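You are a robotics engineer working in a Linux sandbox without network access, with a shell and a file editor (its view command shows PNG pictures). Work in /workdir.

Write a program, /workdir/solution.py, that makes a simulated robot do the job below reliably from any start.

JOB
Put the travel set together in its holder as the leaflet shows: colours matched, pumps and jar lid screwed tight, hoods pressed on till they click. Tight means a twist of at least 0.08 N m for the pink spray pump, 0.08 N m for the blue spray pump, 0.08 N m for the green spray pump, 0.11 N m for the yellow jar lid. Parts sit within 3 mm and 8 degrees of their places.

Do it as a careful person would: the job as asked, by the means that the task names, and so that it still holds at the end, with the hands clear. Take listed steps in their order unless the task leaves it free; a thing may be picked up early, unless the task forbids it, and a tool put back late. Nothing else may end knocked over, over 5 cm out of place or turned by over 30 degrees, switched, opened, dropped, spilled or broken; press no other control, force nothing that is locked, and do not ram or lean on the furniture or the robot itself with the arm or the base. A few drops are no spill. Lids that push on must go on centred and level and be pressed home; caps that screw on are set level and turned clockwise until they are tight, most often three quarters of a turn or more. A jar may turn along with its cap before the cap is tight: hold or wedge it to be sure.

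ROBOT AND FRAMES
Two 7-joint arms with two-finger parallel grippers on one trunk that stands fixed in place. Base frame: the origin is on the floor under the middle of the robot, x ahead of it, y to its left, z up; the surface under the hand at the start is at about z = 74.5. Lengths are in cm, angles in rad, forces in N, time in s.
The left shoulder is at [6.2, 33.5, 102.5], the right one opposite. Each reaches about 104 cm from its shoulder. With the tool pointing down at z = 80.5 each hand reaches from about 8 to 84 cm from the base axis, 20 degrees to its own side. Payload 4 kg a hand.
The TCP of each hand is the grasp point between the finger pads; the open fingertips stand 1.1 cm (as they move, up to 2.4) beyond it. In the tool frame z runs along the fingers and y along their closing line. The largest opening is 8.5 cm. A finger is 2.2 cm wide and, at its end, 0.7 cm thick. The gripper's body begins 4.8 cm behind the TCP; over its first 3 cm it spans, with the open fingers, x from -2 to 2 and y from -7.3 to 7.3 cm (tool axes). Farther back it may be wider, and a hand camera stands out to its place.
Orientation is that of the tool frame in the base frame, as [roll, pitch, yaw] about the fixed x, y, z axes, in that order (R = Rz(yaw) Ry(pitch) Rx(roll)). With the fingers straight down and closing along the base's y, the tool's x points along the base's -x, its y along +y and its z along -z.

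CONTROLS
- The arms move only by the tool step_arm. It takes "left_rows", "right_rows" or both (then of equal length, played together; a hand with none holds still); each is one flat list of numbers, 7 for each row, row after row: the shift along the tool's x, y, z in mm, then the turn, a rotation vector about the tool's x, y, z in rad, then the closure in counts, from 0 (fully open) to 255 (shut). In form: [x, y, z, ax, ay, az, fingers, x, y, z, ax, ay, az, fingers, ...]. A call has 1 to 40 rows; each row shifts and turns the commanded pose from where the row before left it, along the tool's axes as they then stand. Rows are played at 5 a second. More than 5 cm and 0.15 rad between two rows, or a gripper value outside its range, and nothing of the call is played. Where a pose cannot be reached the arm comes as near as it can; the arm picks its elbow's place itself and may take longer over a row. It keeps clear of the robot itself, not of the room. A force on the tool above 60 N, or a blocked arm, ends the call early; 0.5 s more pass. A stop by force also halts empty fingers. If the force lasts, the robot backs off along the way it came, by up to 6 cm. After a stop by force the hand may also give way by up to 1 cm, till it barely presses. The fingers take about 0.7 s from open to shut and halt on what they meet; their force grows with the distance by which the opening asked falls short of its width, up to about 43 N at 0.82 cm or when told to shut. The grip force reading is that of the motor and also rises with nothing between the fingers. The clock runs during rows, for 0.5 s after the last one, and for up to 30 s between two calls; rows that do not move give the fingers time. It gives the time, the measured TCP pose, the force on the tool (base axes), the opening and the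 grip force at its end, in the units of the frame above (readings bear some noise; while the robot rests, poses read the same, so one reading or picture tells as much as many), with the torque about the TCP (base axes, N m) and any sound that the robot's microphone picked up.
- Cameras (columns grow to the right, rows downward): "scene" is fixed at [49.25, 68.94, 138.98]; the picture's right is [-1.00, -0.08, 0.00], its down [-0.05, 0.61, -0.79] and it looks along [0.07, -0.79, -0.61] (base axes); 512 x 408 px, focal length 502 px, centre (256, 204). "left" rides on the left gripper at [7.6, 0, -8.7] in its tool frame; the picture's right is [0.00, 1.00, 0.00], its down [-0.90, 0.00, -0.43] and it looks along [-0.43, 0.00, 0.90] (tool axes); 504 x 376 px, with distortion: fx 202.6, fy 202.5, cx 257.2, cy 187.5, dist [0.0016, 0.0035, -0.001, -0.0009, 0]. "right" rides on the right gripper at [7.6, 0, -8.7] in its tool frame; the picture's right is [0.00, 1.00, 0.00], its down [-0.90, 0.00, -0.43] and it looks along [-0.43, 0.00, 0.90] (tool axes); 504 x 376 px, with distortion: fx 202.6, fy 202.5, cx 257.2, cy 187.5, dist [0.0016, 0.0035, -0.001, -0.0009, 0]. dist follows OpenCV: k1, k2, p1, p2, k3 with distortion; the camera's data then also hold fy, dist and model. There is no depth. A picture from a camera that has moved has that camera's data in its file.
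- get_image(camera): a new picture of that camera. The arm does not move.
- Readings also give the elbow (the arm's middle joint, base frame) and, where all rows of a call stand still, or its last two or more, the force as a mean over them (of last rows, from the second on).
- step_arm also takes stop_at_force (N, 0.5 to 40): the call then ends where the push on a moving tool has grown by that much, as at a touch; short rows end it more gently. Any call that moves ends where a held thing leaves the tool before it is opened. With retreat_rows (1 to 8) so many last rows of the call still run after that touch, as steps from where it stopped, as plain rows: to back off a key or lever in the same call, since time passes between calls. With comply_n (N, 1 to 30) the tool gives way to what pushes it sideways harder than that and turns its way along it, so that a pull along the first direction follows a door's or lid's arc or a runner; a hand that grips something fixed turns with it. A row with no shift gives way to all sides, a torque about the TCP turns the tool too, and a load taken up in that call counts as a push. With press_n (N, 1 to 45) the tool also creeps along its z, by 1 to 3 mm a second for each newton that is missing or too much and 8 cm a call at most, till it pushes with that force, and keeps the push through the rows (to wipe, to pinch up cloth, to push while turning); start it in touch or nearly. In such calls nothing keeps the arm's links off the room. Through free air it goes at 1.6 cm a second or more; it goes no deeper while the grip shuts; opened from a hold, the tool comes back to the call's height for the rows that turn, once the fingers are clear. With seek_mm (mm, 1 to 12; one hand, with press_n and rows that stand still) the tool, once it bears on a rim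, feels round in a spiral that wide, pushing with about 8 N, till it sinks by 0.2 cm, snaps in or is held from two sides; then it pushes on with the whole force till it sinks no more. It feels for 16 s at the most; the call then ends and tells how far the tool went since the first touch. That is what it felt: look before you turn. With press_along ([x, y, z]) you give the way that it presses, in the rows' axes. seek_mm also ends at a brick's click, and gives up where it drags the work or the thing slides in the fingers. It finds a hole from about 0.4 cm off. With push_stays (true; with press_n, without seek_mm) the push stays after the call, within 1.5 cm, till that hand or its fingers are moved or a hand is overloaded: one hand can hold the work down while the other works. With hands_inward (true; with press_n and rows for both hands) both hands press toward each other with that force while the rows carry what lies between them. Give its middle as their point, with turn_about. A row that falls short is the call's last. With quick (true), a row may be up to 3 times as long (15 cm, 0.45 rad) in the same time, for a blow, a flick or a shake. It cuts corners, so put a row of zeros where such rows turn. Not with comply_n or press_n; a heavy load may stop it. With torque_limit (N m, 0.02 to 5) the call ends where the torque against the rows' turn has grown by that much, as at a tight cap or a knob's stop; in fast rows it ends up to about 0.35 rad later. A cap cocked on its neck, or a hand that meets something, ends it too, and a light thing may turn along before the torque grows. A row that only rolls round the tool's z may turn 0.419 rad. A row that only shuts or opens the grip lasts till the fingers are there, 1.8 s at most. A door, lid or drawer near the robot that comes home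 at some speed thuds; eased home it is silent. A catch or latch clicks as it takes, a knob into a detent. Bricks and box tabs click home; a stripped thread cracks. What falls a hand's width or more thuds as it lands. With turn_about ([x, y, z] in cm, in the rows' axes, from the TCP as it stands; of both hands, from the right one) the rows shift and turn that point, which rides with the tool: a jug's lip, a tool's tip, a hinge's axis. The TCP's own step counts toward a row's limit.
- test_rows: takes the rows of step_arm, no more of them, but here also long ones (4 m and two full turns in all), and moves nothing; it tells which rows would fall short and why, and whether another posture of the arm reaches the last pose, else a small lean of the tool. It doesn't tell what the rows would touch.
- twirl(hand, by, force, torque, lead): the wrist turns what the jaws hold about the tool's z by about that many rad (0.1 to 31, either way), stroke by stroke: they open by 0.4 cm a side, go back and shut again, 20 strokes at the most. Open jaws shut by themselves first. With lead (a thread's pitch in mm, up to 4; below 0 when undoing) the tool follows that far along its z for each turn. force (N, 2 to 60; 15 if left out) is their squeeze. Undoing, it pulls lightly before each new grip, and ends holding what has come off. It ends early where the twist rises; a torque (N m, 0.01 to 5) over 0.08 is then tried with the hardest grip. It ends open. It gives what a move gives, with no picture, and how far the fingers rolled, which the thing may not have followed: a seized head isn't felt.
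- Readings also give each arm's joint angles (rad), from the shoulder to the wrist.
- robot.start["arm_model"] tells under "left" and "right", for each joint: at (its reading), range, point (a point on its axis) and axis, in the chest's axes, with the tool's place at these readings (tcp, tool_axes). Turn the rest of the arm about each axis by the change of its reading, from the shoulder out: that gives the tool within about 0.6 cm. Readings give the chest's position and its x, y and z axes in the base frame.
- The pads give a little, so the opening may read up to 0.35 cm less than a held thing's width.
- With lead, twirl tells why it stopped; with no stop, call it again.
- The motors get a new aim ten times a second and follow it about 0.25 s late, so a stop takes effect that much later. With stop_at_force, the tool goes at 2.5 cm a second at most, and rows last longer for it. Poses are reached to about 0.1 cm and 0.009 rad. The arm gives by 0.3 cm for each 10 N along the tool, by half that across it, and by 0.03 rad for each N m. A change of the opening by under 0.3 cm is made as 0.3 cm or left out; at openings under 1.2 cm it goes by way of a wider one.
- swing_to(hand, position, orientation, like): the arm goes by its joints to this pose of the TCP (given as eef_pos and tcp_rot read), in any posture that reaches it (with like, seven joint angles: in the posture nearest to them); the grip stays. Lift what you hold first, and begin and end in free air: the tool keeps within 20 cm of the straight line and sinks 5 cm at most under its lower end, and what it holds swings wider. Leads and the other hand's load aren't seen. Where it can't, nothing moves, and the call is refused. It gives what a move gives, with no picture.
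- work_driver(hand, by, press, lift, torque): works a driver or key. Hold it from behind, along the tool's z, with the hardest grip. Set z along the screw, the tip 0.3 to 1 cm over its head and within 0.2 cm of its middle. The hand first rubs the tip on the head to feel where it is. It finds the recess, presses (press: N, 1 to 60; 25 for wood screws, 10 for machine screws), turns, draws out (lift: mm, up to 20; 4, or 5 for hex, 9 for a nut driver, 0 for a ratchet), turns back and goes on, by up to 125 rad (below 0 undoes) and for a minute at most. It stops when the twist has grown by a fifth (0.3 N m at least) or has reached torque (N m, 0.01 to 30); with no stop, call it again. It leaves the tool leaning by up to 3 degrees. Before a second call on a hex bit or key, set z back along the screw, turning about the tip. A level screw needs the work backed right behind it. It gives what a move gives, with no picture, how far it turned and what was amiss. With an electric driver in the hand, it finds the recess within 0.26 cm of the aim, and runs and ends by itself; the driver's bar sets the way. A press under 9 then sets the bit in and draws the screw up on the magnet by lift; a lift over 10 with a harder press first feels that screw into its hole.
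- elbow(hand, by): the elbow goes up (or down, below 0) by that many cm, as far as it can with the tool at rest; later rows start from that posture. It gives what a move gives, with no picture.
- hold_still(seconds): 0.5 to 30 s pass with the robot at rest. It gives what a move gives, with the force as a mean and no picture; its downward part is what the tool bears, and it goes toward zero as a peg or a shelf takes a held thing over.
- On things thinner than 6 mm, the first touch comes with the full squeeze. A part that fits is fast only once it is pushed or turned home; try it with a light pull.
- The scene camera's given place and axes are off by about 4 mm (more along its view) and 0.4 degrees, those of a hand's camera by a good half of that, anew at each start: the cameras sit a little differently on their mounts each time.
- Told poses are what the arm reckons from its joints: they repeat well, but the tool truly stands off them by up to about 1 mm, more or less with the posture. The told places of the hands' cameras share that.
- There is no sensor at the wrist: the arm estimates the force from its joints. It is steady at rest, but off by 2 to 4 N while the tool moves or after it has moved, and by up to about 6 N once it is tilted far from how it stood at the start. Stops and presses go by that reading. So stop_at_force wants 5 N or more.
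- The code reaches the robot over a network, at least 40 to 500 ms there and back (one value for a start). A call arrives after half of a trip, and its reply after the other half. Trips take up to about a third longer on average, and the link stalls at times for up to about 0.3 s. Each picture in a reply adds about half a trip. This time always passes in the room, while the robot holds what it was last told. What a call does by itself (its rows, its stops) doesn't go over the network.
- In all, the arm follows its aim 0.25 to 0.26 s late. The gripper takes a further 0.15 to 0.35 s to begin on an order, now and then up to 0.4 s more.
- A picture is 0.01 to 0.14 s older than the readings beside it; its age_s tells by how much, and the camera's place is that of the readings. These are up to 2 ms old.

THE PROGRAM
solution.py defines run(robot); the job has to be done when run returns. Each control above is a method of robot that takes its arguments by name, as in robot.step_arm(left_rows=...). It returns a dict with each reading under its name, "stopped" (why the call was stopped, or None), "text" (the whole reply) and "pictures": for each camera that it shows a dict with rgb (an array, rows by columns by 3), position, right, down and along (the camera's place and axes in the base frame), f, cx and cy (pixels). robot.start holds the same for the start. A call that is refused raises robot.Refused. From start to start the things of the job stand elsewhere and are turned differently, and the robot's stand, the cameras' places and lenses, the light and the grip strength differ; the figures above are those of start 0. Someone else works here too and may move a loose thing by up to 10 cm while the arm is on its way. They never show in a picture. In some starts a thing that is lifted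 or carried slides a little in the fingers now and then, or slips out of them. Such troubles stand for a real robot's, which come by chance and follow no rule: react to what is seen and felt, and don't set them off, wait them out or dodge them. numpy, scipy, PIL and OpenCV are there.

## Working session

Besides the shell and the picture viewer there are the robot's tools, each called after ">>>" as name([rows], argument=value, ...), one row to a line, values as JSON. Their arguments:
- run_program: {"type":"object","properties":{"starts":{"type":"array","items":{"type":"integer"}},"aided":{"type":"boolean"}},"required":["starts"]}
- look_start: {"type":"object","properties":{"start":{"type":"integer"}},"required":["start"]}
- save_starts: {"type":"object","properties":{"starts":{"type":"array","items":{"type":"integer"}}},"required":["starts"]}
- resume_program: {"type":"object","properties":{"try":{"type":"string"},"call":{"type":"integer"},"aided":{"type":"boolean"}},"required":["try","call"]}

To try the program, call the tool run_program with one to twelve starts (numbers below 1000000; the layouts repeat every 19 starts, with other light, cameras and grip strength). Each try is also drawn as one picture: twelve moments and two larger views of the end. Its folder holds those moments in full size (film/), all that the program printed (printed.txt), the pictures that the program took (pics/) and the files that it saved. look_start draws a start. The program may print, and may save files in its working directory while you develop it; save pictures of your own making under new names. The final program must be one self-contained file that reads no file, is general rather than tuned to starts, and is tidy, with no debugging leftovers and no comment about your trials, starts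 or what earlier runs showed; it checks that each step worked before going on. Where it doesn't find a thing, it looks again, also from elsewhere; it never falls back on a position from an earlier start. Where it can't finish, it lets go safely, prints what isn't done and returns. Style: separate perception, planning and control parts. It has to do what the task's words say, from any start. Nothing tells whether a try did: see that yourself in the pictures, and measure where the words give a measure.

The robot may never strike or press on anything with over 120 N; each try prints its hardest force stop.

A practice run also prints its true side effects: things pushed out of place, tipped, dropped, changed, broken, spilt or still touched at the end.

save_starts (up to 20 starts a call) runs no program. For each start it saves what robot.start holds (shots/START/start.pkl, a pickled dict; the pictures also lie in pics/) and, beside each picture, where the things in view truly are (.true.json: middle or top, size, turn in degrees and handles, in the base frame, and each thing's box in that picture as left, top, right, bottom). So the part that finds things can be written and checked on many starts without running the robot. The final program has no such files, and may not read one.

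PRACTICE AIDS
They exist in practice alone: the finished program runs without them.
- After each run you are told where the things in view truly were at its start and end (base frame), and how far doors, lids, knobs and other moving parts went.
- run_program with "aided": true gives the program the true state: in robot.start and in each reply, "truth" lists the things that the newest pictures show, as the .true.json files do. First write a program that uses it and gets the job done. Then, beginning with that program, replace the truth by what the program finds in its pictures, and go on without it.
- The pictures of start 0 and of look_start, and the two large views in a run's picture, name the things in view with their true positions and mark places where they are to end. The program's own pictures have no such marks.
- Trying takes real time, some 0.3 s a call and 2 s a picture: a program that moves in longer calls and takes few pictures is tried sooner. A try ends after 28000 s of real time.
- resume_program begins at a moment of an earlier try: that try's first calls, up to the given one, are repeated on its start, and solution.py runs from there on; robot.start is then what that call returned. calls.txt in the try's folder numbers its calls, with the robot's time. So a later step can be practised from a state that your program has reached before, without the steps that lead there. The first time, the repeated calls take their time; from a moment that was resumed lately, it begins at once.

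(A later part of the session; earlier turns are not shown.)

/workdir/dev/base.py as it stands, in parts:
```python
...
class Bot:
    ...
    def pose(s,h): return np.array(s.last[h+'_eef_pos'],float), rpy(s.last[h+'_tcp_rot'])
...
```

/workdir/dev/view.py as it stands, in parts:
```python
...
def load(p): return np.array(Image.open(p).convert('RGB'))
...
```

View /workdir/tmp/a.png

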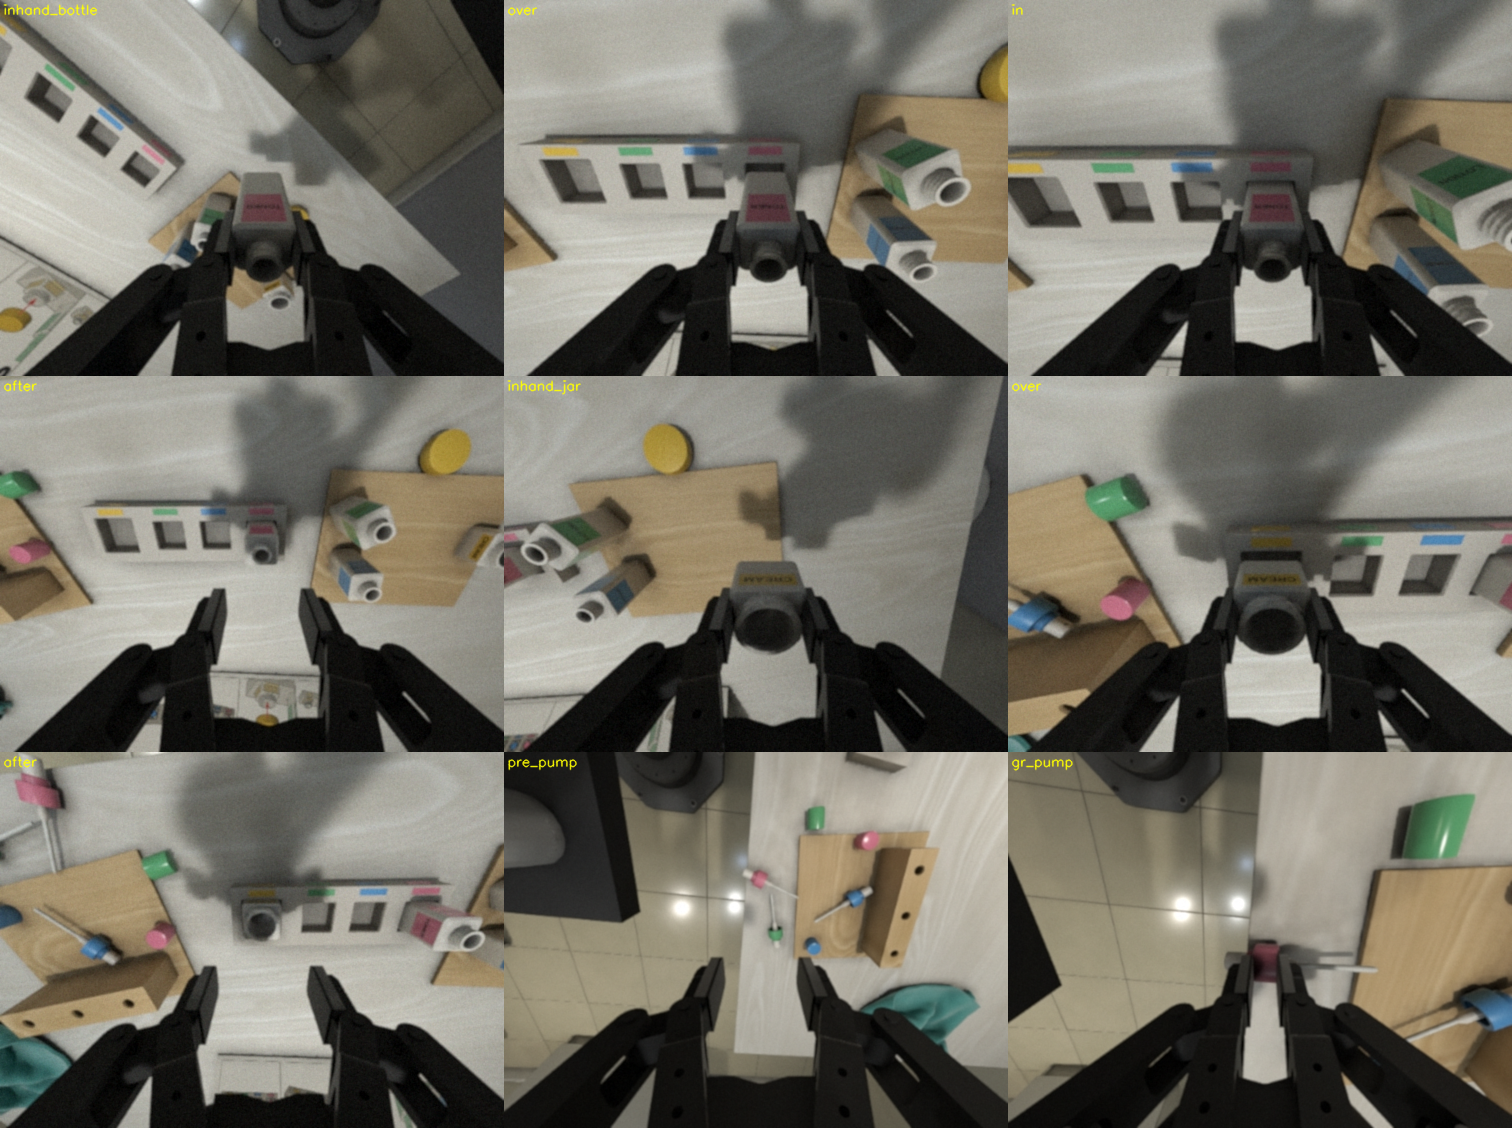

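```bash
cd /workdir; mkdir -p src; cat > src/a_common.py <<'EOF'
import itertools
from dataclasses import dataclass, field

import cv2
import numpy as np
from scipy.spatial.transform import Rotation

X, Y, Z = np.eye(3)


def unit(v):
    return v / np.maximum(np.linalg.norm(v, axis=-1, keepdims=True), 1e-12)


def rot(vector):
    """Rotation matrix of a rotation vector."""
    return cv2.Rodrigues(np.asarray(vector, float))[0]


def rotvec(matrix):
    return Rotation.from_matrix(matrix).as_rotvec()


def angle_between(a, b):
    return float(np.arccos(np.clip(unit(a) @ unit(b), -1.0, 1.0)))


def turn_onto(a, b):
    """The smallest rotation that takes direction a to direction b."""
    axis = np.cross(a, b)
    if np.linalg.norm(axis) < 1e-9:
        axis = np.cross(a, X if abs(a[0]) < 0.9 else Y)
    return rot(unit(axis) * angle_between(a, b))


def heading(angle):
    return np.array([np.cos(angle), np.sin(angle), 0.0])


class Pose:
    """A rigid transform: rotation matrix R and position p (cm)."""

    def __init__(self, R=np.eye(3), p=(0.0, 0.0, 0.0)):
        self.R = np.array(R, float)
        self.p = np.array(p, float)

    def __matmul__(self, other):
        return Pose(self.R @ other.R, self.R @ other.p + self.p)

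    def apply(self, points):
        return np.asarray(points, float) @ self.R.T + self.p

    def local(self, points):
        return (np.asarray(points, float) - self.p) @ self.R

    def inverse(self):
        return Pose(self.R.T, -self.R.T @ self.p)

    def shifted(self, by):
        return Pose(self.R, self.p + by)

    def toward(self, other, share):
        turn = rot(share * rotvec(self.R.T @ other.R))
        return Pose(self.R @ turn, self.p + share * (other.p - self.p))

    def gap_to(self, other):
        """Distance (cm) and angle (rad) to another pose."""
        return (float(np.linalg.norm(other.p - self.p)),
                float(np.linalg.norm(rotvec(self.R.T @ other.R))))

    @property
    def axis(self):
        return self.R[:, 2]

    @property
    def yaw(self):
        return float(np.arctan2(self.R[1, 0], self.R[0, 0]))


def pointing_down(yaw, lean=0.0):
    """Tool axes with the camera's side toward yaw; a positive lean swings the fingers that way."""
    x = heading(yaw)
    return np.column_stack([x, np.cross(-Z, x), -Z]) @ rot(Y * lean)
EOF
cat > src/d1_kin.py <<'EOF'
class Kinematics:
    """The arm as a ball shoulder, a hinged elbow and a ball wrist."""

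    SWIVELS = np.radians(np.arange(-70, 71, 5))

    def __init__(self, model, chest):
        points, axes = chest.apply(model["point"]), np.array(model["axis"]) @ chest.R.T
        self.limits = np.array(model["range"])
        self.shoulder = points[1]
        self.outward = np.sign(self.shoulder[1])
        self.upper = np.linalg.norm(points[3] - points[1])
        self.fore = np.linalg.norm(points[5] - points[3])
        self.hand = np.linalg.norm(chest.apply(model["tcp"]) - points[5])
        self.signs, R = np.ones(7), np.eye(3)
        for i, reading in enumerate(model["at"]):
            own = Y if i % 2 else Z
            self.signs[i] = np.sign(axes[i] @ (R @ own))
            R = R @ rot(own * self.signs[i] * reading)
        self.mount = R.T @ chest.R @ np.array(model["tool_axes"]).T

    def forward(self, joints):
        R, p = np.eye(3), self.shoulder.copy()
        for i, length in enumerate((0, self.upper, 0, self.fore, 0, self.hand, 0)):
            R = R @ rot((Y if i % 2 else Z) * self.signs[i] * joints[i])
            p += length * R[:, 2]
        return Pose(R @ self.mount, p)

    def solve(self, pose, near=None):
        """Joint angles for a tool pose and a cost for their comfort, or None if out of reach."""
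        wrist = pose.p - self.hand * pose.axis
        span = np.linalg.norm(wrist - self.shoulder)
        if not 27.0 < span < self.upper + self.fore - 1.0:
            return None
        line = (wrist - self.shoulder) / span
        up = unit(Z - line * line[2])
        out = np.cross(up, line) * self.outward
        along = (self.upper ** 2 - self.fore ** 2 + span ** 2) / (2 * span)
        radial = np.outer(np.cos(self.SWIVELS), up) + np.outer(np.sin(self.SWIVELS), out)
        upper = unit(along * line + np.sqrt(self.upper ** 2 - along ** 2) * radial)
        fore = unit(span * line - self.upper * upper)
        hand = np.broadcast_to(pose.axis, fore.shape)
        hinges = [unit(np.cross(a, b)) for a, b in ((Z, upper), (upper, fore), (fore, hand))]
        flange_y = (pose.R @ self.mount.T)[:, 1]

        def twist(a, b, about):
            return np.arctan2((np.cross(a, b) * about).sum(-1), (a * b).sum(-1))

        def bend(a, b):
            return np.arccos(np.clip((a * b).sum(-1), -1, 1))

        joints = self.signs * np.column_stack([
            twist(Y, hinges[0], Z), bend(Z, upper), twist(hinges[0], hinges[1], upper),
            bend(upper, fore), twist(hinges[1], hinges[2], fore), bend(fore, hand),
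            twist(hinges[2], flange_y, hand)])
        margin = np.minimum(joints - self.limits[:, 0], self.limits[:, 1] - joints)
        cost = 2 * (self.SWIVELS - 0.15) ** 2 + (10 * np.maximum(0.4 - margin, 0) ** 2).sum(1)
        cost += 0.1 * max(span - (self.upper + self.fore - 4), 0) ** 2
        valid = (margin.min(1) > 0.08) & (joints[:, 5] > 0.2) & (joints[:, 1] > 0.05)
        if near is not None:
            valid &= np.abs(joints - near).max(1) < 1.2
        if not valid.any():
            return None
        best = np.argmin(np.where(valid, cost, np.inf))
        return joints[best], float(cost[best])
EOF
cat > /tmp/t.py <<'EOF'
import pickle
exec(open('src/a_common.py').read()); exec(open('src/d1_kin.py').read())
for s in [0,3,11]:
    d=pickle.load(open(f'shots/{s}/start.pkl','rb'))
    chest=Pose(np.array(d['chest axes']).T,d['chest position'])
    for h in ['left','right']:
        k=Kinematics(d['arm_model'][h],chest)
        q=np.array(d[h+'_joint angles']); P=k.forward(q)
        T=Pose(Rotation.from_euler('xyz',d[h+'_tcp_rot']).as_matrix(),d[h+'_eef_pos'])
        sol=k.solve(T)
        print(h,k.signs,round(k.upper,2),round(k.fore,2),round(k.hand,2),np.round(P.gap_to(T),3),q,np.round(sol[0],2),np.round(k.forward(sol[0]).gap_to(T),3))
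import time; t=time.time()
for i in range(200): k.solve(T)
print((time.time()-t)/200)
print(np.round(k.mount,2))
for h in ['left','right']:
    k=Kinematics(d['arm_model'][h],chest)
    for p in [(50,0,85),(50,30*k.outward,85),(30,20*k.outward,80)]:
        print(h,p,[ (lambda s: None if s is None else round(s[0][6],1))(k.solve(Pose(pointing_down(np.radians(y)),p))) for y in range(0,360,30)])
EOF
python3 /tmp/t.py | sed 's/np.float64//g'
```

```text
left [-1.  1.  1.  1.  1.  1.  1.] 42.08 31.44 30.95 [0.701 0.002] [ 0.353  0.618 -0.354  0.86   0.204  1.689  2.522] [ 0.4   0.6  -0.25  0.87  0.14  1.69  2.54] [0. 0.]
right [ 1.  1. -1.  1. -1.  1. -1.] 42.08 31.44 30.95 [1.195 0.003] [ 0.59   0.272  1.101  1.616 -0.244  1.403 -2.604] [ 0.29  0.21  0.66  1.6  -0.13  1.37 -2.76] [0. 0.]
left [-1.  1.  1.  1.  1.  1.  1.] 42.08 31.44 30.95 [0.787 0.001] [ 0.152  0.604 -0.545  1.223  0.304  1.393  2.473] [ 0.29  0.56 -0.29  1.23  0.15  1.37  2.57] [0. 0.]
right [ 1.  1. -1.  1. -1.  1. -1.] 42.09 31.44 30.95 [1.432 0.002] [-0.923  0.62  -1.606  1.585  0.62   1.58   2.459] [-0.87  0.34 -1.21  1.6   0.32  1.43  2.77] [0. 0.]
left [-1.  1.  1.  1.  1.  1.  1.] 42.08 31.45 30.95 [0.656 0.002] [ 0.813  0.634  0.065  0.794 -0.04   1.714  2.375] [ 0.7   0.64 -0.24  0.79  0.15  1.72  2.27] [0. 0.]
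right [ 1.  1. -1.  1. -1.  1. -1.] 42.08 31.44 30.95 [0.729 0.003] [-0.372  0.464  0.415  1.356 -0.187  1.358 -2.353] [-0.82  0.47 -0.33  1.35  0.15  1.35 -2.65] [0. 0.]
0.0002700984477996826
[[-1. -0.  0.]
 [ 0. -1.  0.]
 [ 0.  0.  1.]]
left (50, 0, 85) [(-0.8), (-1.3), (-1.9), (-2.4), (-2.7), (2.7), (2.3), (1.8), (1.3), (0.8), (0.2), (-0.3)]
left (50, (30.0), 85) [(-0.3), (-0.8), (-1.3), (-1.9), (-2.4), (-2.7), (2.6), (2.3), (1.8), (1.3), (0.8), (0.2)]
left (30, (20.0), 80) [(-1.0), (-1.6), (-2.1), (-2.6), (-2.6), (2.6), (2.1), (1.6), (1.1), (0.5), (0.0), (-0.5)]
right (50, 0, 85) [(-0.8), (-0.3), (0.2), (0.8), (1.3), (1.8), (2.3), (2.7), (-2.7), (-2.4), (-1.8), (-1.3)]
right (50, (-30.0), 85) [(-0.3), (0.2), (0.8), (1.3), (1.8), (2.3), (2.6), (-2.7), (-2.4), (-1.9), (-1.3), (-0.8)]
right (30, (-20.0), 80) [(-1.0), (-0.5), (0.0), (0.6), (1.1), (1.6), (2.1), (2.7), (-2.6), (-2.6), (-2.1), (-1.5)]
```

```bash
cd /workdir; cat > dev/arm0.py <<'EOF'
import pickle, time
def cnt(gap): return int(np.clip(round((8.5-gap)*30),0,255))
def tipz(gap): return -3.3+np.sqrt(5.75**2-(gap/2-0.57)**2)
LOG=[]
class Arm:
    def __init__(s,robot,name,state):
        s.r=robot; s.name=name; s.st=state; s.g=state.get('g_'+name,0)
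        st=robot.start
        if 'arm_model' not in st: st=pickle.load(open('/workdir/shots/%d/start.pkl'%START,'rb'))
        s.kin=Kinematics(st['arm_model'][name],Pose(np.array(st['chest axes']).T,st['chest position']))
        if s.get('gripper_force')>20: s.g=255
        else: s.g=cnt(s.get('finger_gap'))
    def get(s,k): return s.st[s.name+'_'+k]
    @property
    def pose(s): return Pose(Rotation.from_euler('xyz',s.get('tcp_rot')).as_matrix(),s.get('eef_pos'))
    @property
    def q(s): return np.array(s.get('joint angles'))
    def call(s,name,**kw):
        r=getattr(s.r,name)(**kw); s.st.update(r); return r
    def play(s,poses,**kw):
        rows=[]; cur=s.pose
        for P in poses:
            rows+=[float(v) for v in list(cur.local(P.p)*10)+list(rotvec(cur.R.T@P.R))+[s.g]]; cur=P
        for i in range(0,len(rows),280):
            r=s.call('step_arm',**{s.name+'_rows':rows[i:i+280]},**kw)
            if r['stopped'] or any('short' in k for k in r): s.show(r,'STOP'); break
        return r
    def line(s,P,step=3.5,astep=0.13,**kw):
        c=s.pose; d,a=c.gap_to(P); n=int(max(1,np.ceil(d/step),np.ceil(a/astep)))
        return s.play([c.toward(P,(i+1)/n) for i in range(n)]+([] if kw else [P]),**kw)
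    def travel(s,P,zmin=92):
        sol=s.kin.solve(P)
        if sol is None: print('UNREACHABLE',s.name,P.p); return None
        q0,q1=s.q,sol[0]; c=s.pose
        e0=s.kin.forward(q0).inverse()@c
        way=[]
        for t in np.linspace(0,1,120):
            W=s.kin.forward(q0+(q1-q0)*t)@e0.toward(Pose(),t)
            if np.linalg.norm((c.p-P.p)[:2])>6: W.p[2]=max(W.p[2],zmin)
            way.append(W)
        way=[c.toward(way[0],t) for t in np.linspace(0,1,30)]+way+[way[-1].toward(P,t) for t in np.linspace(0,1,30)]
        out=[]; last=c
        for a,b in zip(way,way[1:]):
            d,an=last.gap_to(b)
            if d>4.5 or an>0.145: out.append(a); last=a
        r=s.play(out+[P,P])
        d,a=s.pose.gap_to(P)
        if d>0.3 or a>0.02:
            print('travel short',s.name,round(d,2),round(a,3),s.q,np.round(q1,2))
            r=s.call('swing_to',hand=s.name,position=[float(v) for v in P.p],orientation=[float(v) for v in Rotation.from_matrix(P.R).as_euler('xyz')],like=[float(v) for v in q1])
        return r
    def grip(s,gap):
        s.g=cnt(gap); return s.call('step_arm',**{s.name+'_rows':[0,0,0,0,0,0,s.g]})
    def pic(s,tag='',cam=None):
        cam=cam or s.name
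        r=s.r.get_image(camera=cam)
        LOG.append(dict(tag=tag,cam=cam,pic=r['pictures'][cam],truth=r.get('truth'),read={k:v for k,v in s.st.items() if k not in('pictures','truth','text','arm_model')}))
        return r
    def show(s,r,tag=''):
        h=s.name
        extra={k[:40]:str(v)[:150] for k,v in r.items() if not k.startswith(('left_','right_','chest')) and k not in('text','truth','pictures','clock','stopped') and 'joints allow' not in k and v is not None}
        print(tag,'t',r['clock'],'p',r[h+'_eef_pos'],'F',r[h+'_force'],'Tz',r[h+'_torque'][2],'gap',r[h+'_finger_gap'],'gf',r[h+'_gripper_force'],extra or '')
    def tru(s,*keys,r=None,tag=''):
        r=r or s.pic(tag)
        for t in r['truth']:
            if any(all(k in t['name'].split() for k in kk.split()) for kk in keys): print('   T',t['name'],*[v for k,v in t.items() if k not in('size','box','name','foot_top_z')])
def arms(robot):
    st=dict(robot.start); return Arm(robot,'left',st),Arm(robot,'right',st)
def save(): pickle.dump(LOG,open('log.pkl','wb'))
def D(yaw,p,lean=0): return Pose(pointing_down(np.radians(yaw),np.radians(lean)),p)
def leanR(u,n,th):
    z=u*np.cos(th)-n*np.sin(th); x=u*np.sin(th)+n*np.cos(th); return np.column_stack([x,np.cross(z,x),z])
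EOF
cat > dev/mk.sh <<'EOF'
#!/bin/bash
# usage: mk.sh exp.py
cd /workdir; cat src/a_common.py src/d1_kin.py dev/arm0.py $1 > solution.py
EOF
chmod +x dev/mk.sh; grep -n "" runs/004_start0/calls.txt | sed -n 33,42p
cat > dev/e4.py <<'EOF'
START=0
def run(robot):
    L,R=arms(robot)
    L.line(D(180,[45,25,100]))
    u=heading(np.radians(-19)); c=np.array([41.7,-36.8,75.8])-2.05*u
    th=np.radians(45); Rg=leanR(u,Z,th)
    tip=c+Z*(-1.05+0.78)+u*(0.78-0.3)
    G=Pose(Rg,tip-Rg[:,2]*tipz(2.6))
    R.grip(4.2); R.travel(G.shifted(6*Z)); R.pic('pre'); R.show(R.line(G,step=1.5),'down')
    R.show(R.grip(0),'grip'); R.tru('pink spray',tag='grip')
    R.line(G.shifted(15*Z)); R.tru('pink spray',tag='lift')
    off=G.local(c)
    R2=leanR(-Z,heading(np.radians(-130)),th)
    neck=np.array([54.8,-0.4,83.4])
    tgt=lambda dz: Pose(R2,neck+Z*dz-R2@off)
    R.travel(tgt(12)); R.line(tgt(8.2)); R.tru('pink spray','pink bottle',tag='over'); R.pic('s','scene')
    R.show(R.line(tgt(4),step=0.5,stop_at_force=6),'in1'); R.tru('pink spray','pink bottle',tag='in1')
    R.show(R.line(tgt(-0.5),step=0.2,stop_at_force=6),'in2'); R.tru('pink spray','pink bottle',tag='in2')
    R.show(R.grip(3.8)); R.tru('pink spray','pink bottle',tag='rel')
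    P=R.pose; R.line(P.shifted(-4*P.axis)); R.line(R.pose.shifted(6*Z))
    R.travel(D(-6,neck+10*Z)); R.tru('pink spray','pink bottle',tag='top'); R.pic('s','scene')
    save()
EOF
dev/mk.sh dev/e4.py
```

```text
33:33 41.7 s get_image
34:34 45.7 s step_arm
35:35 47.1 s step_arm
36:36 50.0 s step_arm
37:37 50.8 s step_arm
38:38 52.4 s step_arm
39:39 53.2 s step_arm
40:40 53.4 s get_image
41:41 63.3 s step_arm
42:42 64.8 s step_arm
```

>>> resume_program(try="004_start0", call=34, aided=true)

```text
start 0: the program ran to its end; ended at 79 s after 23 calls; force stops 0; side effects: none; picture: runs/005_start0/film.png
truly, at the start (base frame, cm): travel set holder middle [54.0, -9.0, 75.8], turned -96.0 degrees; pink travel bottle middle [44.2, 9.8, 78.7], turned 131.0 degrees; blue travel bottle middle [59.9, 9.9, 79.5], turned 178.0 degrees; green travel bottle middle [53.6, 10.0, 79.5], turned -66.0 degrees; yellow travel jar middle [59.2, 26.9, 77.4], turned 166.0 degrees; pink spray pump middle [41.7, -36.8, 75.8], turned -19.0 degrees; pink pump hood middle [54.1, -29.2, 76.6], turned -121.0 degrees; blue spray pump middle [53.2, -38.8, 76.6], turned -66.0 degrees; blue pump hood middle [50.1, -46.3, 76.6], turned -33.0 degrees; green spray pump middle [42.8, -42.7, 75.8], turned 104.0 degrees; green pump hood middle [46.6, -27.1, 75.7], turned -169.0 degrees; yellow jar lid middle [48.4, 19.9, 75.6], turned 31.0 degrees; pump rack middle [55.6, -38.5, 78.2], turned -83.0 degrees; bottle board middle [59.1, 17.8, 74.9], turned -98.0 degrees
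truly, at the end (base frame, cm): travel set holder middle [54.0, -9.0, 75.8], turned -96.0 degrees; pink travel bottle middle [54.8, -0.3, 79.2], turned 84.0 degrees; blue travel bottle middle [59.9, 9.9, 79.5], turned 178.0 degrees; green travel bottle middle [53.6, 10.0, 79.5], turned -66.0 degrees; yellow travel jar middle [53.2, -17.3, 77.1], turned 174.0 degrees; pink spray pump middle [41.7, -36.8, 75.8], turned -19.0 degrees; pink pump hood middle [54.1, -29.2, 76.6], turned -121.0 degrees; blue spray pump middle [53.2, -38.8, 76.6], turned -66.0 degrees; blue pump hood middle [50.1, -46.3, 76.6], turned -33.0 degrees; green spray pump middle [42.8, -42.7, 75.8], turned 104.0 degrees; green pump hood middle [46.6, -27.1, 75.7], turned -169.0 degrees; yellow jar lid middle [48.4, 19.9, 75.6], turned 31.0 degrees; bottle board middle [59.1, 17.8, 74.9], turned -98.0 degrees; travel set leaflet middle [91.1, -8.4, 87.8], turned -100.0 degrees; pump rack middle [55.6, -38.5, 78.2], turned -83.0 degrees
UNREACHABLE right [ 38.60861587 -35.73555108  83.22951179]
down t 52.6 p [40.21, -37.94, 86.85] F [1.0, 1.7, 1.1] Tz -0.11 gap 4.2 gf 0.0 {'right hand out of reach, approached as f': 'row 15 (row 15: joint 4 at its end (1 is at the shoulder); short by 0.3 cm and 0.017 rad)'}
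grip t 53.9 p [40.23, -37.92, 86.87] F [1.0, 1.7, 1.1] Tz -0.12 gap 0.0 gf 33.8 
   T pink spray pump [41.7, -36.8, 75.8] -19.0 90
   T pink spray pump [41.7, -36.8, 75.8] -19.0 90
   T pink travel bottle [54.8, -0.4, 79.2] 84.0 0
   T pink spray pump [41.7, -36.8, 75.8] -19.0 90
in1 t 64.1 p [53.9, -1.51, 88.62] F [-0.1, 0.2, 2.0] Tz 0.03 gap 0.0 gf 34.7 
   T pink travel bottle [54.8, -0.4, 79.2] 84.0 0
   T pink spray pump [41.7, -36.8, 75.8] -19.0 90
STOP t 68.8 p [54.01, -1.42, 85.73] F [0.3, 1.2, 1.8] Tz -0.12 gap 0.0 gf 33.2 {'stopped in row 19 (right hand)': "the force on the tool changed by as much as was asked; the commanded pose now lies on the row's line, as far along as the tool got"}
in2 t 68.8 p [54.01, -1.42, 85.73] F [0.3, 1.2, 1.8] Tz -0.12 gap 0.0 gf 33.2 {'stopped in row 19 (right hand)': "the force on the tool changed by as much as was asked; the commanded pose now lies on the row's line, as far along as the tool got"}
   T pink travel bottle [54.7, -0.4, 79.2] 84.0 1
   T pink spray pump [41.7, -36.8, 75.8] -19.0 90
 t 70.5 p [53.92, -1.47, 85.72] F [-0.2, 2.1, 1.0] Tz -0.27 gap 3.81 gf 0.0 
   T pink travel bottle [54.8, -0.3, 79.2] 84.0 0
   T pink spray pump [41.7, -36.8, 75.8] -19.0 90
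   T pink travel bottle [54.8, -0.3, 79.2] 84.0 0
   T pink spray pump [41.7, -36.8, 75.8] -19.0 90
```

```bash
cd /workdir; cat > dev/e4.py <<'EOF'
START=0
def run(robot):
    L,R=arms(robot)
    H=np.array([54,-9,74.5]); ex=heading(np.radians(-96)); pk=H+2.15*ex
    L.grip(4.6); L.travel(D(204,[53.6,10,90])); L.line(D(204,[53.6,10,82.4])); L.grip(0); L.line(D(204,[53.6,10,93]))
    L.travel(D(174,[pk[0],pk[1],93]),zmin=93); L.line(D(174,[pk[0],pk[1],85.5])); L.line(D(174,[pk[0],pk[1],81]),step=0.5,stop_at_force=6); L.grip(4.4)
    L.line(D(174,[pk[0],pk[1],93])); L.tru('green bottle')
    L.travel(D(174,[45,25,100]))
    u=heading(np.radians(104)); c=np.array([42.8,-42.7,75.8])-2.05*u
    th=np.radians(45); Rg=leanR(u,Z,th)
    tip=c+Z*(-1.05+0.78)+u*(0.78-0.3)
    G=Pose(Rg,tip-Rg[:,2]*tipz(2.6))
    R.grip(4.2); R.travel(G.shifted(6*Z)); R.pic('pre'); R.show(R.line(G,step=1.5),'down')
    R.show(R.grip(0),'grip'); R.tru('green spray',tag='grip')
    R.line(G.shifted(15*Z)); R.tru('green spray',tag='lift')
    off=G.local(c)
    R2=leanR(-Z,heading(np.radians(-160)),th)
    neck=np.array([pk[0],pk[1],83.4])
    tgt=lambda dz: Pose(R2,neck+Z*dz-R2@off)
    R.travel(tgt(12)); R.line(tgt(8.2)); R.tru('green spray','green bottle',tag='over'); R.pic('s','scene')
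    R.show(R.line(tgt(4),step=0.5,stop_at_force=6),'in1'); R.tru('green spray','green bottle',tag='in1')
    R.show(R.line(tgt(-0.5),step=0.2,stop_at_force=6),'in2'); R.tru('green spray','green bottle',tag='in2')
    R.show(R.grip(3.8)); R.tru('green spray','green bottle',tag='rel')
    P=R.pose; R.line(P.shifted(-4*P.axis)); R.line(R.pose.shifted(6*Z))
    R.travel(D(-6,neck+10*Z)); R.tru('green spray','green bottle',tag='top'); R.pic('s','scene')
    save()
EOF
dev/mk.sh dev/e4.py
```

```text
(no output)
```

>>> resume_program(try="004_start0", call=34, aided=true)

```text
start 0: the program ran to its end; ended at 112 s after 36 calls; force stops 0; side effects: none; picture: runs/006_start0/film.png
truly, at the start (base frame, cm): travel set holder middle [54.0, -9.0, 75.8], turned -96.0 degrees; pink travel bottle middle [44.2, 9.8, 78.7], turned 131.0 degrees; blue travel bottle middle [59.9, 9.9, 79.5], turned 178.0 degrees; green travel bottle middle [53.6, 10.0, 79.5], turned -66.0 degrees; yellow travel jar middle [59.2, 26.9, 77.4], turned 166.0 degrees; pink spray pump middle [41.7, -36.8, 75.8], turned -19.0 degrees; pink pump hood middle [54.1, -29.2, 76.6], turned -121.0 degrees; blue spray pump middle [53.2, -38.8, 76.6], turned -66.0 degrees; blue pump hood middle [50.1, -46.3, 76.6], turned -33.0 degrees; green spray pump middle [42.8, -42.7, 75.8], turned 104.0 degrees; green pump hood middle [46.6, -27.1, 75.7], turned -169.0 degrees; yellow jar lid middle [48.4, 19.9, 75.6], turned 31.0 degrees; pump rack middle [55.6, -38.5, 78.2], turned -83.0 degrees; bottle board middle [59.1, 17.8, 74.9], turned -98.0 degrees
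truly, at the end (base frame, cm): travel set holder middle [54.0, -9.0, 75.8], turned -96.0 degrees; pink travel bottle middle [54.8, -0.4, 79.2], turned 84.0 degrees; blue travel bottle middle [59.9, 9.9, 79.5], turned 178.0 degrees; green travel bottle middle [53.8, -11.1, 79.2], turned -96.0 degrees; yellow travel jar middle [53.2, -17.3, 77.1], turned 174.0 degrees; pink spray pump middle [41.7, -36.8, 75.8], turned -19.0 degrees; pink pump hood middle [54.1, -29.2, 76.6], turned -121.0 degrees; blue spray pump middle [53.2, -38.8, 76.6], turned -66.0 degrees; blue pump hood middle [50.1, -46.3, 76.6], turned -33.0 degrees; green spray pump middle [53.8, -11.1, 81.4], turned -160.0 degrees; green pump hood middle [46.6, -27.1, 75.7], turned -169.0 degrees; yellow jar lid middle [48.4, 19.9, 75.6], turned 31.0 degrees; bottle board middle [59.1, 17.8, 74.9], turned -98.0 degrees; pump rack middle [55.6, -38.5, 78.2], turned -83.0 degrees; travel set leaflet middle [91.1, -8.4, 87.8], turned -100.0 degrees
STOP t 60.3 p [53.78, -11.14, 82.1] F [1.0, 0.9, 2.5] Tz 0.19 gap 3.19 gf 42.6 {'stopped in row 10 (left hand)': "the force on the tool changed by as much as was asked; the commanded pose now lies on the row's line, as far along as the tool got"}
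   T green travel bottle [53.8, -11.1, 79.2] -97.0 0
down t 80.3 p [43.58, -45.79, 77.21] F [1.1, 1.3, 0.6] Tz 0.12 gap 4.23 gf 0.0 
grip t 82.3 p [43.57, -45.79, 77.24] F [1.0, 1.2, 0.7] Tz 0.12 gap 2.55 gf 43.0 
   T green spray pump [42.8, -42.7, 75.8] 3.0 90
   T green spray pump [42.9, -42.8, 90.8] 21.0 90
   T green travel bottle [53.8, -11.1, 79.2] -97.0 0
   T green spray pump [53.8, -11.1, 89.7] -160.0 0
in1 t 94.3 p [52.42, -11.67, 88.64] F [-0.2, 0.5, 1.4] Tz -0.01 gap 2.55 gf 42.7 
   T green travel bottle [53.8, -11.1, 79.2] -97.0 0
   T green spray pump [53.8, -11.1, 85.5] -160.0 0
STOP t 99.9 p [52.5, -11.66, 84.66] F [1.1, 2.1, 0.7] Tz -0.05 gap 2.55 gf 43.3 {'stopped in row 23 (right hand)': "the force on the tool changed by as much as was asked; the commanded pose now lies on the row's line, as far along as the tool got"}
in2 t 99.9 p [52.5, -11.66, 84.66] F [1.1, 2.1, 0.7] Tz -0.05 gap 2.55 gf 43.3 {'stopped in row 23 (right hand)': "the force on the tool changed by as much as was asked; the commanded pose now lies on the row's line, as far along as the tool got"}
   T green travel bottle [53.8, -11.1, 79.2] -96.0 0
   T green spray pump [53.9, -11.1, 81.5] -160.0 1
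 t 101.5 p [52.49, -11.66, 84.65] F [1.0, 2.3, 0.3] Tz -0.07 gap 3.84 gf 0.1 
   T green travel bottle [53.8, -11.1, 79.2] -96.0 0
   T green spray pump [53.8, -11.1, 81.4] -160.0 0
   T green travel bottle [53.8, -11.1, 79.2] -96.0 0
   T green spray pump [53.8, -11.1, 81.4] -160.0 0
```

```bash
cd /workdir; tail -3 runs/006_start0/calls.txt; cat > dev/e5.py <<'EOF'
START=0
def run(robot):
    L,R=arms(robot)
    xy=[53.8,-11.1]
    z=82.65+0.1+tipz(2.6)
    R.grip(3.8); R.line(D(-6,xy+[z+6])); R.line(D(-6,xy+[z]),step=1.5); R.line(D(-6,xy+[z]))
    R.tru('green spray','green bottle','holder')
    for i in range(4):
        r=R.call('twirl',hand='right',by=3.0,force=20,lead=3,torque=0.12); R.show(r,'twirl'); print(r['text'][:0]); R.tru('green spray','green bottle','holder')
    print(r['text'])
    save()
EOF
dev/mk.sh dev/e5.py
```

```text
68 110.9 s step_arm
69 111.1 s get_image
70 111.4 s get_image
```

>>> resume_program(try="006_start0", call=68, aided=true)

```text
start 0: the program ran to its end; ended at 197 s after 13 calls; force stops 0; side effects: none; picture: runs/007_start0/film.png
truly, at the start (base frame, cm): travel set holder middle [54.0, -9.0, 75.8], turned -96.0 degrees; pink travel bottle middle [44.2, 9.8, 78.7], turned 131.0 degrees; blue travel bottle middle [59.9, 9.9, 79.5], turned 178.0 degrees; green travel bottle middle [53.6, 10.0, 79.5], turned -66.0 degrees; yellow travel jar middle [59.2, 26.9, 77.4], turned 166.0 degrees; pink spray pump middle [41.7, -36.8, 75.8], turned -19.0 degrees; pink pump hood middle [54.1, -29.2, 76.6], turned -121.0 degrees; blue spray pump middle [53.2, -38.8, 76.6], turned -66.0 degrees; blue pump hood middle [50.1, -46.3, 76.6], turned -33.0 degrees; green spray pump middle [42.8, -42.7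, 75.8], turned 104.0 degrees; green pump hood middle [46.6, -27.1, 75.7], turned -169.0 degrees; yellow jar lid middle [48.4, 19.9, 75.6], turned 31.0 degrees; pump rack middle [55.6, -38.5, 78.2], turned -83.0 degrees; bottle board middle [59.1, 17.8, 74.9], turned -98.0 degrees
truly, at the end (base frame, cm): travel set holder middle [54.0, -9.0, 75.8], turned -96.0 degrees; pink travel bottle middle [54.8, -0.4, 79.2], turned 84.0 degrees; blue travel bottle middle [59.9, 9.9, 79.5], turned 178.0 degrees; green travel bottle middle [53.8, -11.1, 79.2], turned -98.0 degrees; yellow travel jar middle [53.2, -17.3, 77.1], turned 174.0 degrees; pink spray pump middle [41.7, -36.8, 75.8], turned -19.0 degrees; pink pump hood middle [54.1, -29.2, 76.6], turned -121.0 degrees; blue spray pump middle [53.2, -38.8, 76.6], turned -66.0 degrees; blue pump hood middle [50.1, -46.3, 76.6], turned -33.0 degrees; green spray pump middle [53.8, -11.1, 80.9], turned -127.0 degrees; green pump hood middle [46.6, -27.1, 75.7], turned -169.0 degrees; yellow jar lid middle [48.4, 19.9, 75.6], turned 31.0 degrees; pump rack middle [55.6, -38.5, 78.2], turned -83.0 degrees; bottle board middle [59.1, 17.8, 74.9], turned -98.0 degrees; travel set leaflet middle [91.1, -8.4, 87.8], turned -100.0 degrees
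   T travel set holder [54.0, -9.0, 75.8] -96.0 0
   T green travel bottle [53.8, -11.1, 79.2] -96.0 0
   T green spray pump [53.8, -11.1, 81.4] -160.0 0
twirl t 134.5 p [53.73, -11.07, 85.12] F [0.1, 1.9, 0.6] Tz 0.03 gap 3.84 gf 0.0 {'fingers rolled': '3.002', 'strokes': '3'}

   T travel set holder [54.0, -9.0, 75.8] -96.0 0
   T green travel bottle [53.8, -11.1, 79.2] -98.0 0
   T green spray pump [53.8, -11.1, 81.3] 28.0 0
twirl t 153.0 p [53.79, -11.1, 85.06] F [-0.3, 1.6, -0.5] Tz 0.23 gap 3.84 gf 0.1 {'fingers rolled': '3.002', 'strokes': '3'}

   T travel set holder [54.0, -9.0, 75.8] -96.0 0
   T green travel bottle [53.8, -11.1, 79.2] -98.0 0
   T green spray pump [53.8, -11.1, 81.2] -144.0 0
twirl t 171.0 p [53.73, -11.03, 84.93] F [0.9, 0.7, 0.1] Tz -0.15 gap 3.84 gf 0.1 {'fingers rolled': '3.002', 'strokes': '2'}

   T travel set holder [54.0, -9.0, 75.8] -96.0 0
   T green travel bottle [53.8, -11.1, 79.2] -98.0 0
   T green spray pump [53.8, -11.1, 81.0] 44.0 0
twirl t 196.4 p [53.69, -10.97, 84.88] F [-1.1, 1.1, 0.0] Tz 0.07 gap 3.84 gf 0.0 {'fingers rolled': '3.002', 'strokes': '3'}

   T travel set holder [54.0, -9.0, 75.8] -96.0 0
   T green travel bottle [53.8, -11.1, 79.2] -98.0 0
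   T green spray pump [53.8, -11.1, 80.9] -127.0 0
clock: 196.4
left_eef_pos: [45.08, 25.01, 100.02]
left_tcp_rot: [-3.138, -0.004, 3.031]
left_force: [0.7, 2.5, -1.8]
left_mean force: [0.65, 2.48, -1.77]
left_torque: [-0.37, 0.07, -0.03]
left_finger_gap: 4.4
left_gripper_force: 0.1
left_joint angles: [-0.309, 0.34, -0.681, 1.684, 0.222, 1.201, 2.827]
left_elbow: [18.81, 37.8, 142.32]
right_eef_pos: [53.69, -10.97, 84.88]
right_tcp_rot: [-3.138, 0.014, -2.7]
right_force: [-1.1, 1.1, 0.0]
right_mean force: [-1.09, 0.98, 0.06]
right_torque: [-0.17, -0.11, 0.07]
right_finger_gap: 3.84
right_gripper_force: 0.0
right_joint angles: [0.822, 0.768, 0.67, 1.538, -0.532, 1.009, -2.707]
right_elbow: [26.61, -11.81, 132.5]
chest position: [-0.02, 0.0, 102.49]
chest axes: [[1.0, 0.0, 0.0], [0.0, 1.0, 0.0], [0.0, 0.0, 1.0]]
fingers rolled: 3.002
strokes: 3
```

```bash
cd /workdir; tail -2 runs/007_start0/calls.txt; cat > dev/e5.py <<'EOF'
START=0
def run(robot):
    L,R=arms(robot)
    for tq in [0.12,0.12,0.12,0.2,0.3,0.5,0.8]:
        r=R.call('twirl',hand='right',by=3.0,force=20,lead=2.7,torque=tq); R.show(r,'twirl %.2f'%tq); R.tru('green spray','green bottle','holder')
    save()
EOF
dev/mk.sh dev/e5.py
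```

```text
80 196.4 s twirl
81 196.6 s get_image
```

>>> resume_program(try="007_start0", call=80, aided=true)

```text
start 0: the program ran to its end; ended at 328 s after 14 calls; force stops 0; side effects: none; picture: runs/008_start0/film.png
truly, at the start (base frame, cm): travel set holder middle [54.0, -9.0, 75.8], turned -96.0 degrees; pink travel bottle middle [44.2, 9.8, 78.7], turned 131.0 degrees; blue travel bottle middle [59.9, 9.9, 79.5], turned 178.0 degrees; green travel bottle middle [53.6, 10.0, 79.5], turned -66.0 degrees; yellow travel jar middle [59.2, 26.9, 77.4], turned 166.0 degrees; pink spray pump middle [41.7, -36.8, 75.8], turned -19.0 degrees; pink pump hood middle [54.1, -29.2, 76.6], turned -121.0 degrees; blue spray pump middle [53.2, -38.8, 76.6], turned -66.0 degrees; blue pump hood middle [50.1, -46.3, 76.6], turned -33.0 degrees; green spray pump middle [42.8, -42.7, 75.8], turned 104.0 degrees; green pump hood middle [46.6, -27.1, 75.7], turned -169.0 degrees; yellow jar lid middle [48.4, 19.9, 75.6], turned 31.0 degrees; pump rack middle [55.6, -38.5, 78.2], turned -83.0 degrees; bottle board middle [59.1, 17.8, 74.9], turned -98.0 degrees
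truly, at the end (base frame, cm): travel set holder middle [52.3, -9.2, 75.8], turned -52.0 degrees; pink travel bottle middle [46.9, -2.5, 79.2], turned 128.0 degrees; blue travel bottle middle [59.9, 9.9, 79.5], turned 178.0 degrees; green travel bottle middle [53.6, -10.9, 79.2], turned -55.0 degrees; yellow travel jar middle [57.5, -15.8, 77.1], turned -142.0 degrees; pink pump hood middle [54.1, -29.2, 76.6], turned -121.0 degrees; blue pump hood middle [50.1, -46.3, 76.6], turned -33.0 degrees; green spray pump middle [53.6, -10.9, 80.9], turned -118.0 degrees; yellow jar lid middle [48.4, 19.9, 75.6], turned 31.0 degrees; pump rack middle [55.6, -38.5, 78.2], turned -83.0 degrees; bottle board middle [59.1, 17.8, 74.9], turned -98.0 degrees; travel set leaflet middle [91.1, -8.4, 87.8], turned -100.0 degrees
twirl 0.12 t 217.7 p [53.65, -10.92, 84.9] F [1.0, 1.8, -0.5] Tz 0.1 gap 3.84 gf 0.1 {'fingers rolled': '0.384', 'strokes': '2'}
   T travel set holder [54.0, -9.0, 75.8] -96.0 0
   T green travel bottle [53.8, -11.1, 79.2] -96.0 0
   T green spray pump [53.8, -11.1, 80.9] -158.0 0
twirl 0.12 t 230.5 p [53.68, -10.94, 84.92] F [0.9, 1.1, 0.0] Tz -0.06 gap 3.84 gf 0.0 {'fingers rolled': '0.035', 'strokes': '2'}
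   T travel set holder [54.0, -9.0, 75.8] -96.0 0
   T green travel bottle [53.8, -11.1, 79.2] -96.0 0
   T green spray pump [53.8, -11.1, 80.9] -160.0 0
twirl 0.12 t 242.9 p [53.7, -10.94, 84.94] F [-0.1, 0.5, -0.1] Tz -0.16 gap 3.81 gf 0.1 {'fingers rolled': '0.035', 'strokes': '2'}
   T travel set holder [54.0, -9.0, 75.8] -96.0 0
   T green travel bottle [53.8, -11.1, 79.2] -97.0 0
   T green spray pump [53.8, -11.1, 80.9] -160.0 0
twirl 0.20 t 255.3 p [53.72, -10.91, 84.93] F [0.6, 0.5, 0.9] Tz 0.0 gap 3.81 gf 0.0 {'fingers rolled': '0.035', 'strokes': '2'}
   T travel set holder [54.3, -9.0, 75.8] -106.0 0
   T green travel bottle [53.7, -11.1, 79.2] -105.0 0
   T green spray pump [53.7, -11.1, 80.9] -169.0 0
twirl 0.30 t 267.9 p [53.71, -10.9, 84.96] F [0.1, 1.7, -0.2] Tz -0.23 gap 3.81 gf 0.0 {'fingers rolled': '0.192', 'strokes': '2'}
   T travel set holder [54.8, -9.3, 75.8] -121.0 0
   T green travel bottle [53.7, -11.0, 79.2] -121.0 0
   T green spray pump [53.7, -11.0, 80.9] 176.0 0
twirl 0.50 t 289.9 p [53.81, -10.95, 84.97] F [0.4, 3.1, 1.1] Tz -0.02 gap 3.81 gf 0.1 {'fingers rolled': '3.002', 'strokes': '2'}
   T travel set holder [53.5, -12.8, 75.8] 78.0 0
   T green travel bottle [53.9, -10.8, 79.2] 75.0 0
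   T green spray pump [53.9, -10.8, 80.9] 12.0 0
twirl 0.80 t 327.4 p [53.74, -10.78, 85.0] F [2.0, 1.7, -0.3] Tz -0.02 gap 3.81 gf 0.0 {'fingers rolled': '2.286', 'strokes': '4'}
   T travel set holder [52.3, -9.2, 75.8] -52.0 0
   T green travel bottle [53.6, -10.9, 79.2] -55.0 0
   T green spray pump [53.6, -10.9, 80.9] -118.0 0
```

```bash
cd /workdir; cat > dev/e5.py <<'EOF'
START=0
def ya(r):
    T={t['name']:t for t in r['truth']}
    try: return 'hold %d bot %d pump %d rel %d z %.1f'%(T['travel set holder']['yaw'],T['green travel bottle']['yaw'],T['green spray pump']['yaw'],(T['green spray pump']['yaw']-T['green travel bottle']['yaw']+180)%360-180,T['green spray pump']['centre'][2])
    except KeyError: return '?'
def run(robot):
    L,R=arms(robot)
    R.line(D(30,[53.8,-11.1,84.65])); R.line(D(30,[53.8,-11.1,84.65]))
    R.show(R.grip(0),'grip'); print(ya(R.pic()))
    R.show(R.call('step_arm',right_rows=[0,0,0,0,0,0,255]*5,press_n=12),'press')
    for i in range(22):
        r=R.call('step_arm',right_rows=[0,0,0,0,0,0.03,255]*2,press_n=12); R.show(r,'%.2f %s'%(np.degrees(R.pose.yaw),ya(r)))
    save()
EOF
dev/mk.sh dev/e5.py
```

```text
(no output)
```

>>> resume_program(try="007_start0", call=80, aided=true)

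```text
start 0: the program ran to its end; ended at 223 s after 27 calls; force stops 0; side effects: tv green pump is still touched; picture: runs/009_start0/film.png
truly, at the start (base frame, cm): travel set holder middle [54.0, -9.0, 75.8], turned -96.0 degrees; pink travel bottle middle [44.2, 9.8, 78.7], turned 131.0 degrees; blue travel bottle middle [59.9, 9.9, 79.5], turned 178.0 degrees; green travel bottle middle [53.6, 10.0, 79.5], turned -66.0 degrees; yellow travel jar middle [59.2, 26.9, 77.4], turned 166.0 degrees; pink spray pump middle [41.7, -36.8, 75.8], turned -19.0 degrees; pink pump hood middle [54.1, -29.2, 76.6], turned -121.0 degrees; blue spray pump middle [53.2, -38.8, 76.6], turned -66.0 degrees; blue pump hood middle [50.1, -46.3, 76.6], turned -33.0 degrees; green spray pump middle [42.8, -42.7, 75.8], turned 104.0 degrees; green pump hood middle [46.6, -27.1, 75.7], turned -169.0 degrees; yellow jar lid middle [48.4, 19.9, 75.6], turned 31.0 degrees; pump rack middle [55.6, -38.5, 78.2], turned -83.0 degrees; bottle board middle [59.1, 17.8, 74.9], turned -98.0 degrees
truly, at the end (base frame, cm): travel set holder middle [54.0, -9.0, 75.8], turned -96.0 degrees; pink travel bottle middle [54.8, -0.4, 79.2], turned 84.0 degrees; blue travel bottle middle [59.9, 9.9, 79.5], turned 178.0 degrees; green travel bottle middle [53.8, -11.0, 79.2], turned -97.0 degrees; yellow travel jar middle [53.2, -17.3, 77.1], turned 174.0 degrees; pink pump hood middle [54.1, -29.2, 76.6], turned -121.0 degrees; blue spray pump middle [53.2, -38.8, 76.6], turned -66.0 degrees; green spray pump middle [53.8, -11.0, 80.9], turned -127.0 degrees; green pump hood middle [46.6, -27.1, 75.7], turned -169.0 degrees; yellow jar lid middle [48.4, 19.9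, 75.6], turned 31.0 degrees; pump rack middle [55.6, -38.5, 78.2], turned -83.0 degrees; bottle board middle [59.1, 17.8, 74.9], turned -98.0 degrees; travel set leaflet middle [91.1, -8.4, 87.8], turned -100.0 degrees
 out of reach, approached as f': 'row 1 (row 1: joint 7 at its end (1 is at the shoulder); short by 0.0 cm and 0.035 rad)'}
156.19 hold -96 bot -97 pump -127 rel -30 z 80.9 t 215.8 p [53.76, -10.97, 84.77] F [1.1, -0.8, 11.9] Tz -0.18 gap 2.49 gf 43.2 {'right hand out of reach, approached as f': 'row 1 (row 1: joint 7 at its end (1 is at the shoulder); short by 0.0 cm and 0.035 rad)'}
156.19 hold -96 bot -97 pump -127 rel -30 z 80.9 t 216.7 p [53.76, -10.96, 84.77] F [1.0, -0.9, 12.4] Tz -0.17 gap 2.49 gf 42.8 {'right hand out of reach, approached as f': 'row 1 (row 1: joint 7 at its end (1 is at the shoulder); short by 0.0 cm and 0.035 rad)'}
156.19 hold -96 bot -97 pump -127 rel -30 z 80.9 t 217.5 p [53.76, -10.96, 84.77] F [1.0, -0.7, 11.8] Tz -0.17 gap 2.49 gf 42.8 {'right hand out of reach, approached as f': 'row 1 (row 1: joint 7 at its end (1 is at the shoulder); short by 0.0 cm and 0.035 rad)'}
156.19 hold -96 bot -97 pump -127 rel -30 z 80.9 t 218.4 p [53.76, -10.96, 84.77] F [1.2, -0.9, 12.2] Tz -0.18 gap 2.49 gf 42.3 {'right hand out of reach, approached as f': 'row 1 (row 1: joint 7 at its end (1 is at the shoulder); short by 0.0 cm and 0.035 rad)'}
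156.19 hold -96 bot -97 pump -127 rel -30 z 80.9 t 219.3 p [53.76, -10.96, 84.77] F [1.2, -0.6, 11.7] Tz -0.17 gap 2.49 gf 42.7 {'right hand out of reach, approached as f': 'row 1 (row 1: joint 7 at its end (1 is at the shoulder); short by 0.0 cm and 0.035 rad)'}
156.19 hold -96 bot -97 pump -127 rel -30 z 80.9 t 220.2 p [53.76, -10.96, 84.77] F [1.1, -0.9, 12.1] Tz -0.17 gap 2.49 gf 43.0 {'right hand out of reach, approached as f': 'row 1 (row 1: joint 7 at its end (1 is at the shoulder); short by 0.0 cm and 0.035 rad)'}
156.19 hold -96 bot -97 pump -127 rel -30 z 80.9 t 221.2 p [53.76, -10.96, 84.77] F [1.1, -0.7, 12.1] Tz -0.17 gap 2.49 gf 42.9 {'right hand out of reach, approached as f': 'row 1 (row 1: joint 7 at its end (1 is at the shoulder); short by 0.0 cm and 0.035 rad)'}
156.19 hold -96 bot -97 pump -127 rel -30 z 80.9 t 222.1 p [53.76, -10.96, 84.77] F [1.0, -0.6, 11.6] Tz -0.18 gap 2.49 gf 42.7 {'right hand out of reach, approached as f': 'row 1 (row 1: joint 7 at its end (1 is at the shoulder); short by 0.0 cm and 0.035 rad)'}
156.19 hold -96 bot -97 pump -127 rel -30 z 80.9 t 222.9 p [53.76, -10.96, 84.77] F [1.0, -0.6, 11.6] Tz -0.18 gap 2.49 gf 42.5 {'right hand out of reach, approached as f': 'row 1 (row 1: joint 7 at its end (1 is at the shoulder); short by 0.0 cm and 0.035 rad)'}
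```

```bash
cd /workdir; python3 - <<'EOF'
s=open('dev/e5.py').read()
s=s.replace("R.line(D(30,[53.8,-11.1,84.65])); R.line","R.line(R.pose.shifted(5*Z)); R.travel(D(30,[53.8,-11.1,90])); R.line(D(30,[53.8,-11.1,84.65])); R.line")
s=s.replace("R.show(r,'%.2f %s'%(np.degrees(R.pose.yaw),ya(r)))","print('%.2f %s'%(np.degrees(R.pose.yaw),ya(r)),r['right_force'][2],r['right_torque'][2],r.get('sound',''),[k for k in r if 'reach' in k or 'heard' in k or 'micro' in k])")
open('dev/e5.py','w').write(s)
EOF
dev/mk.sh dev/e5.py
```

```text
(no output)
```

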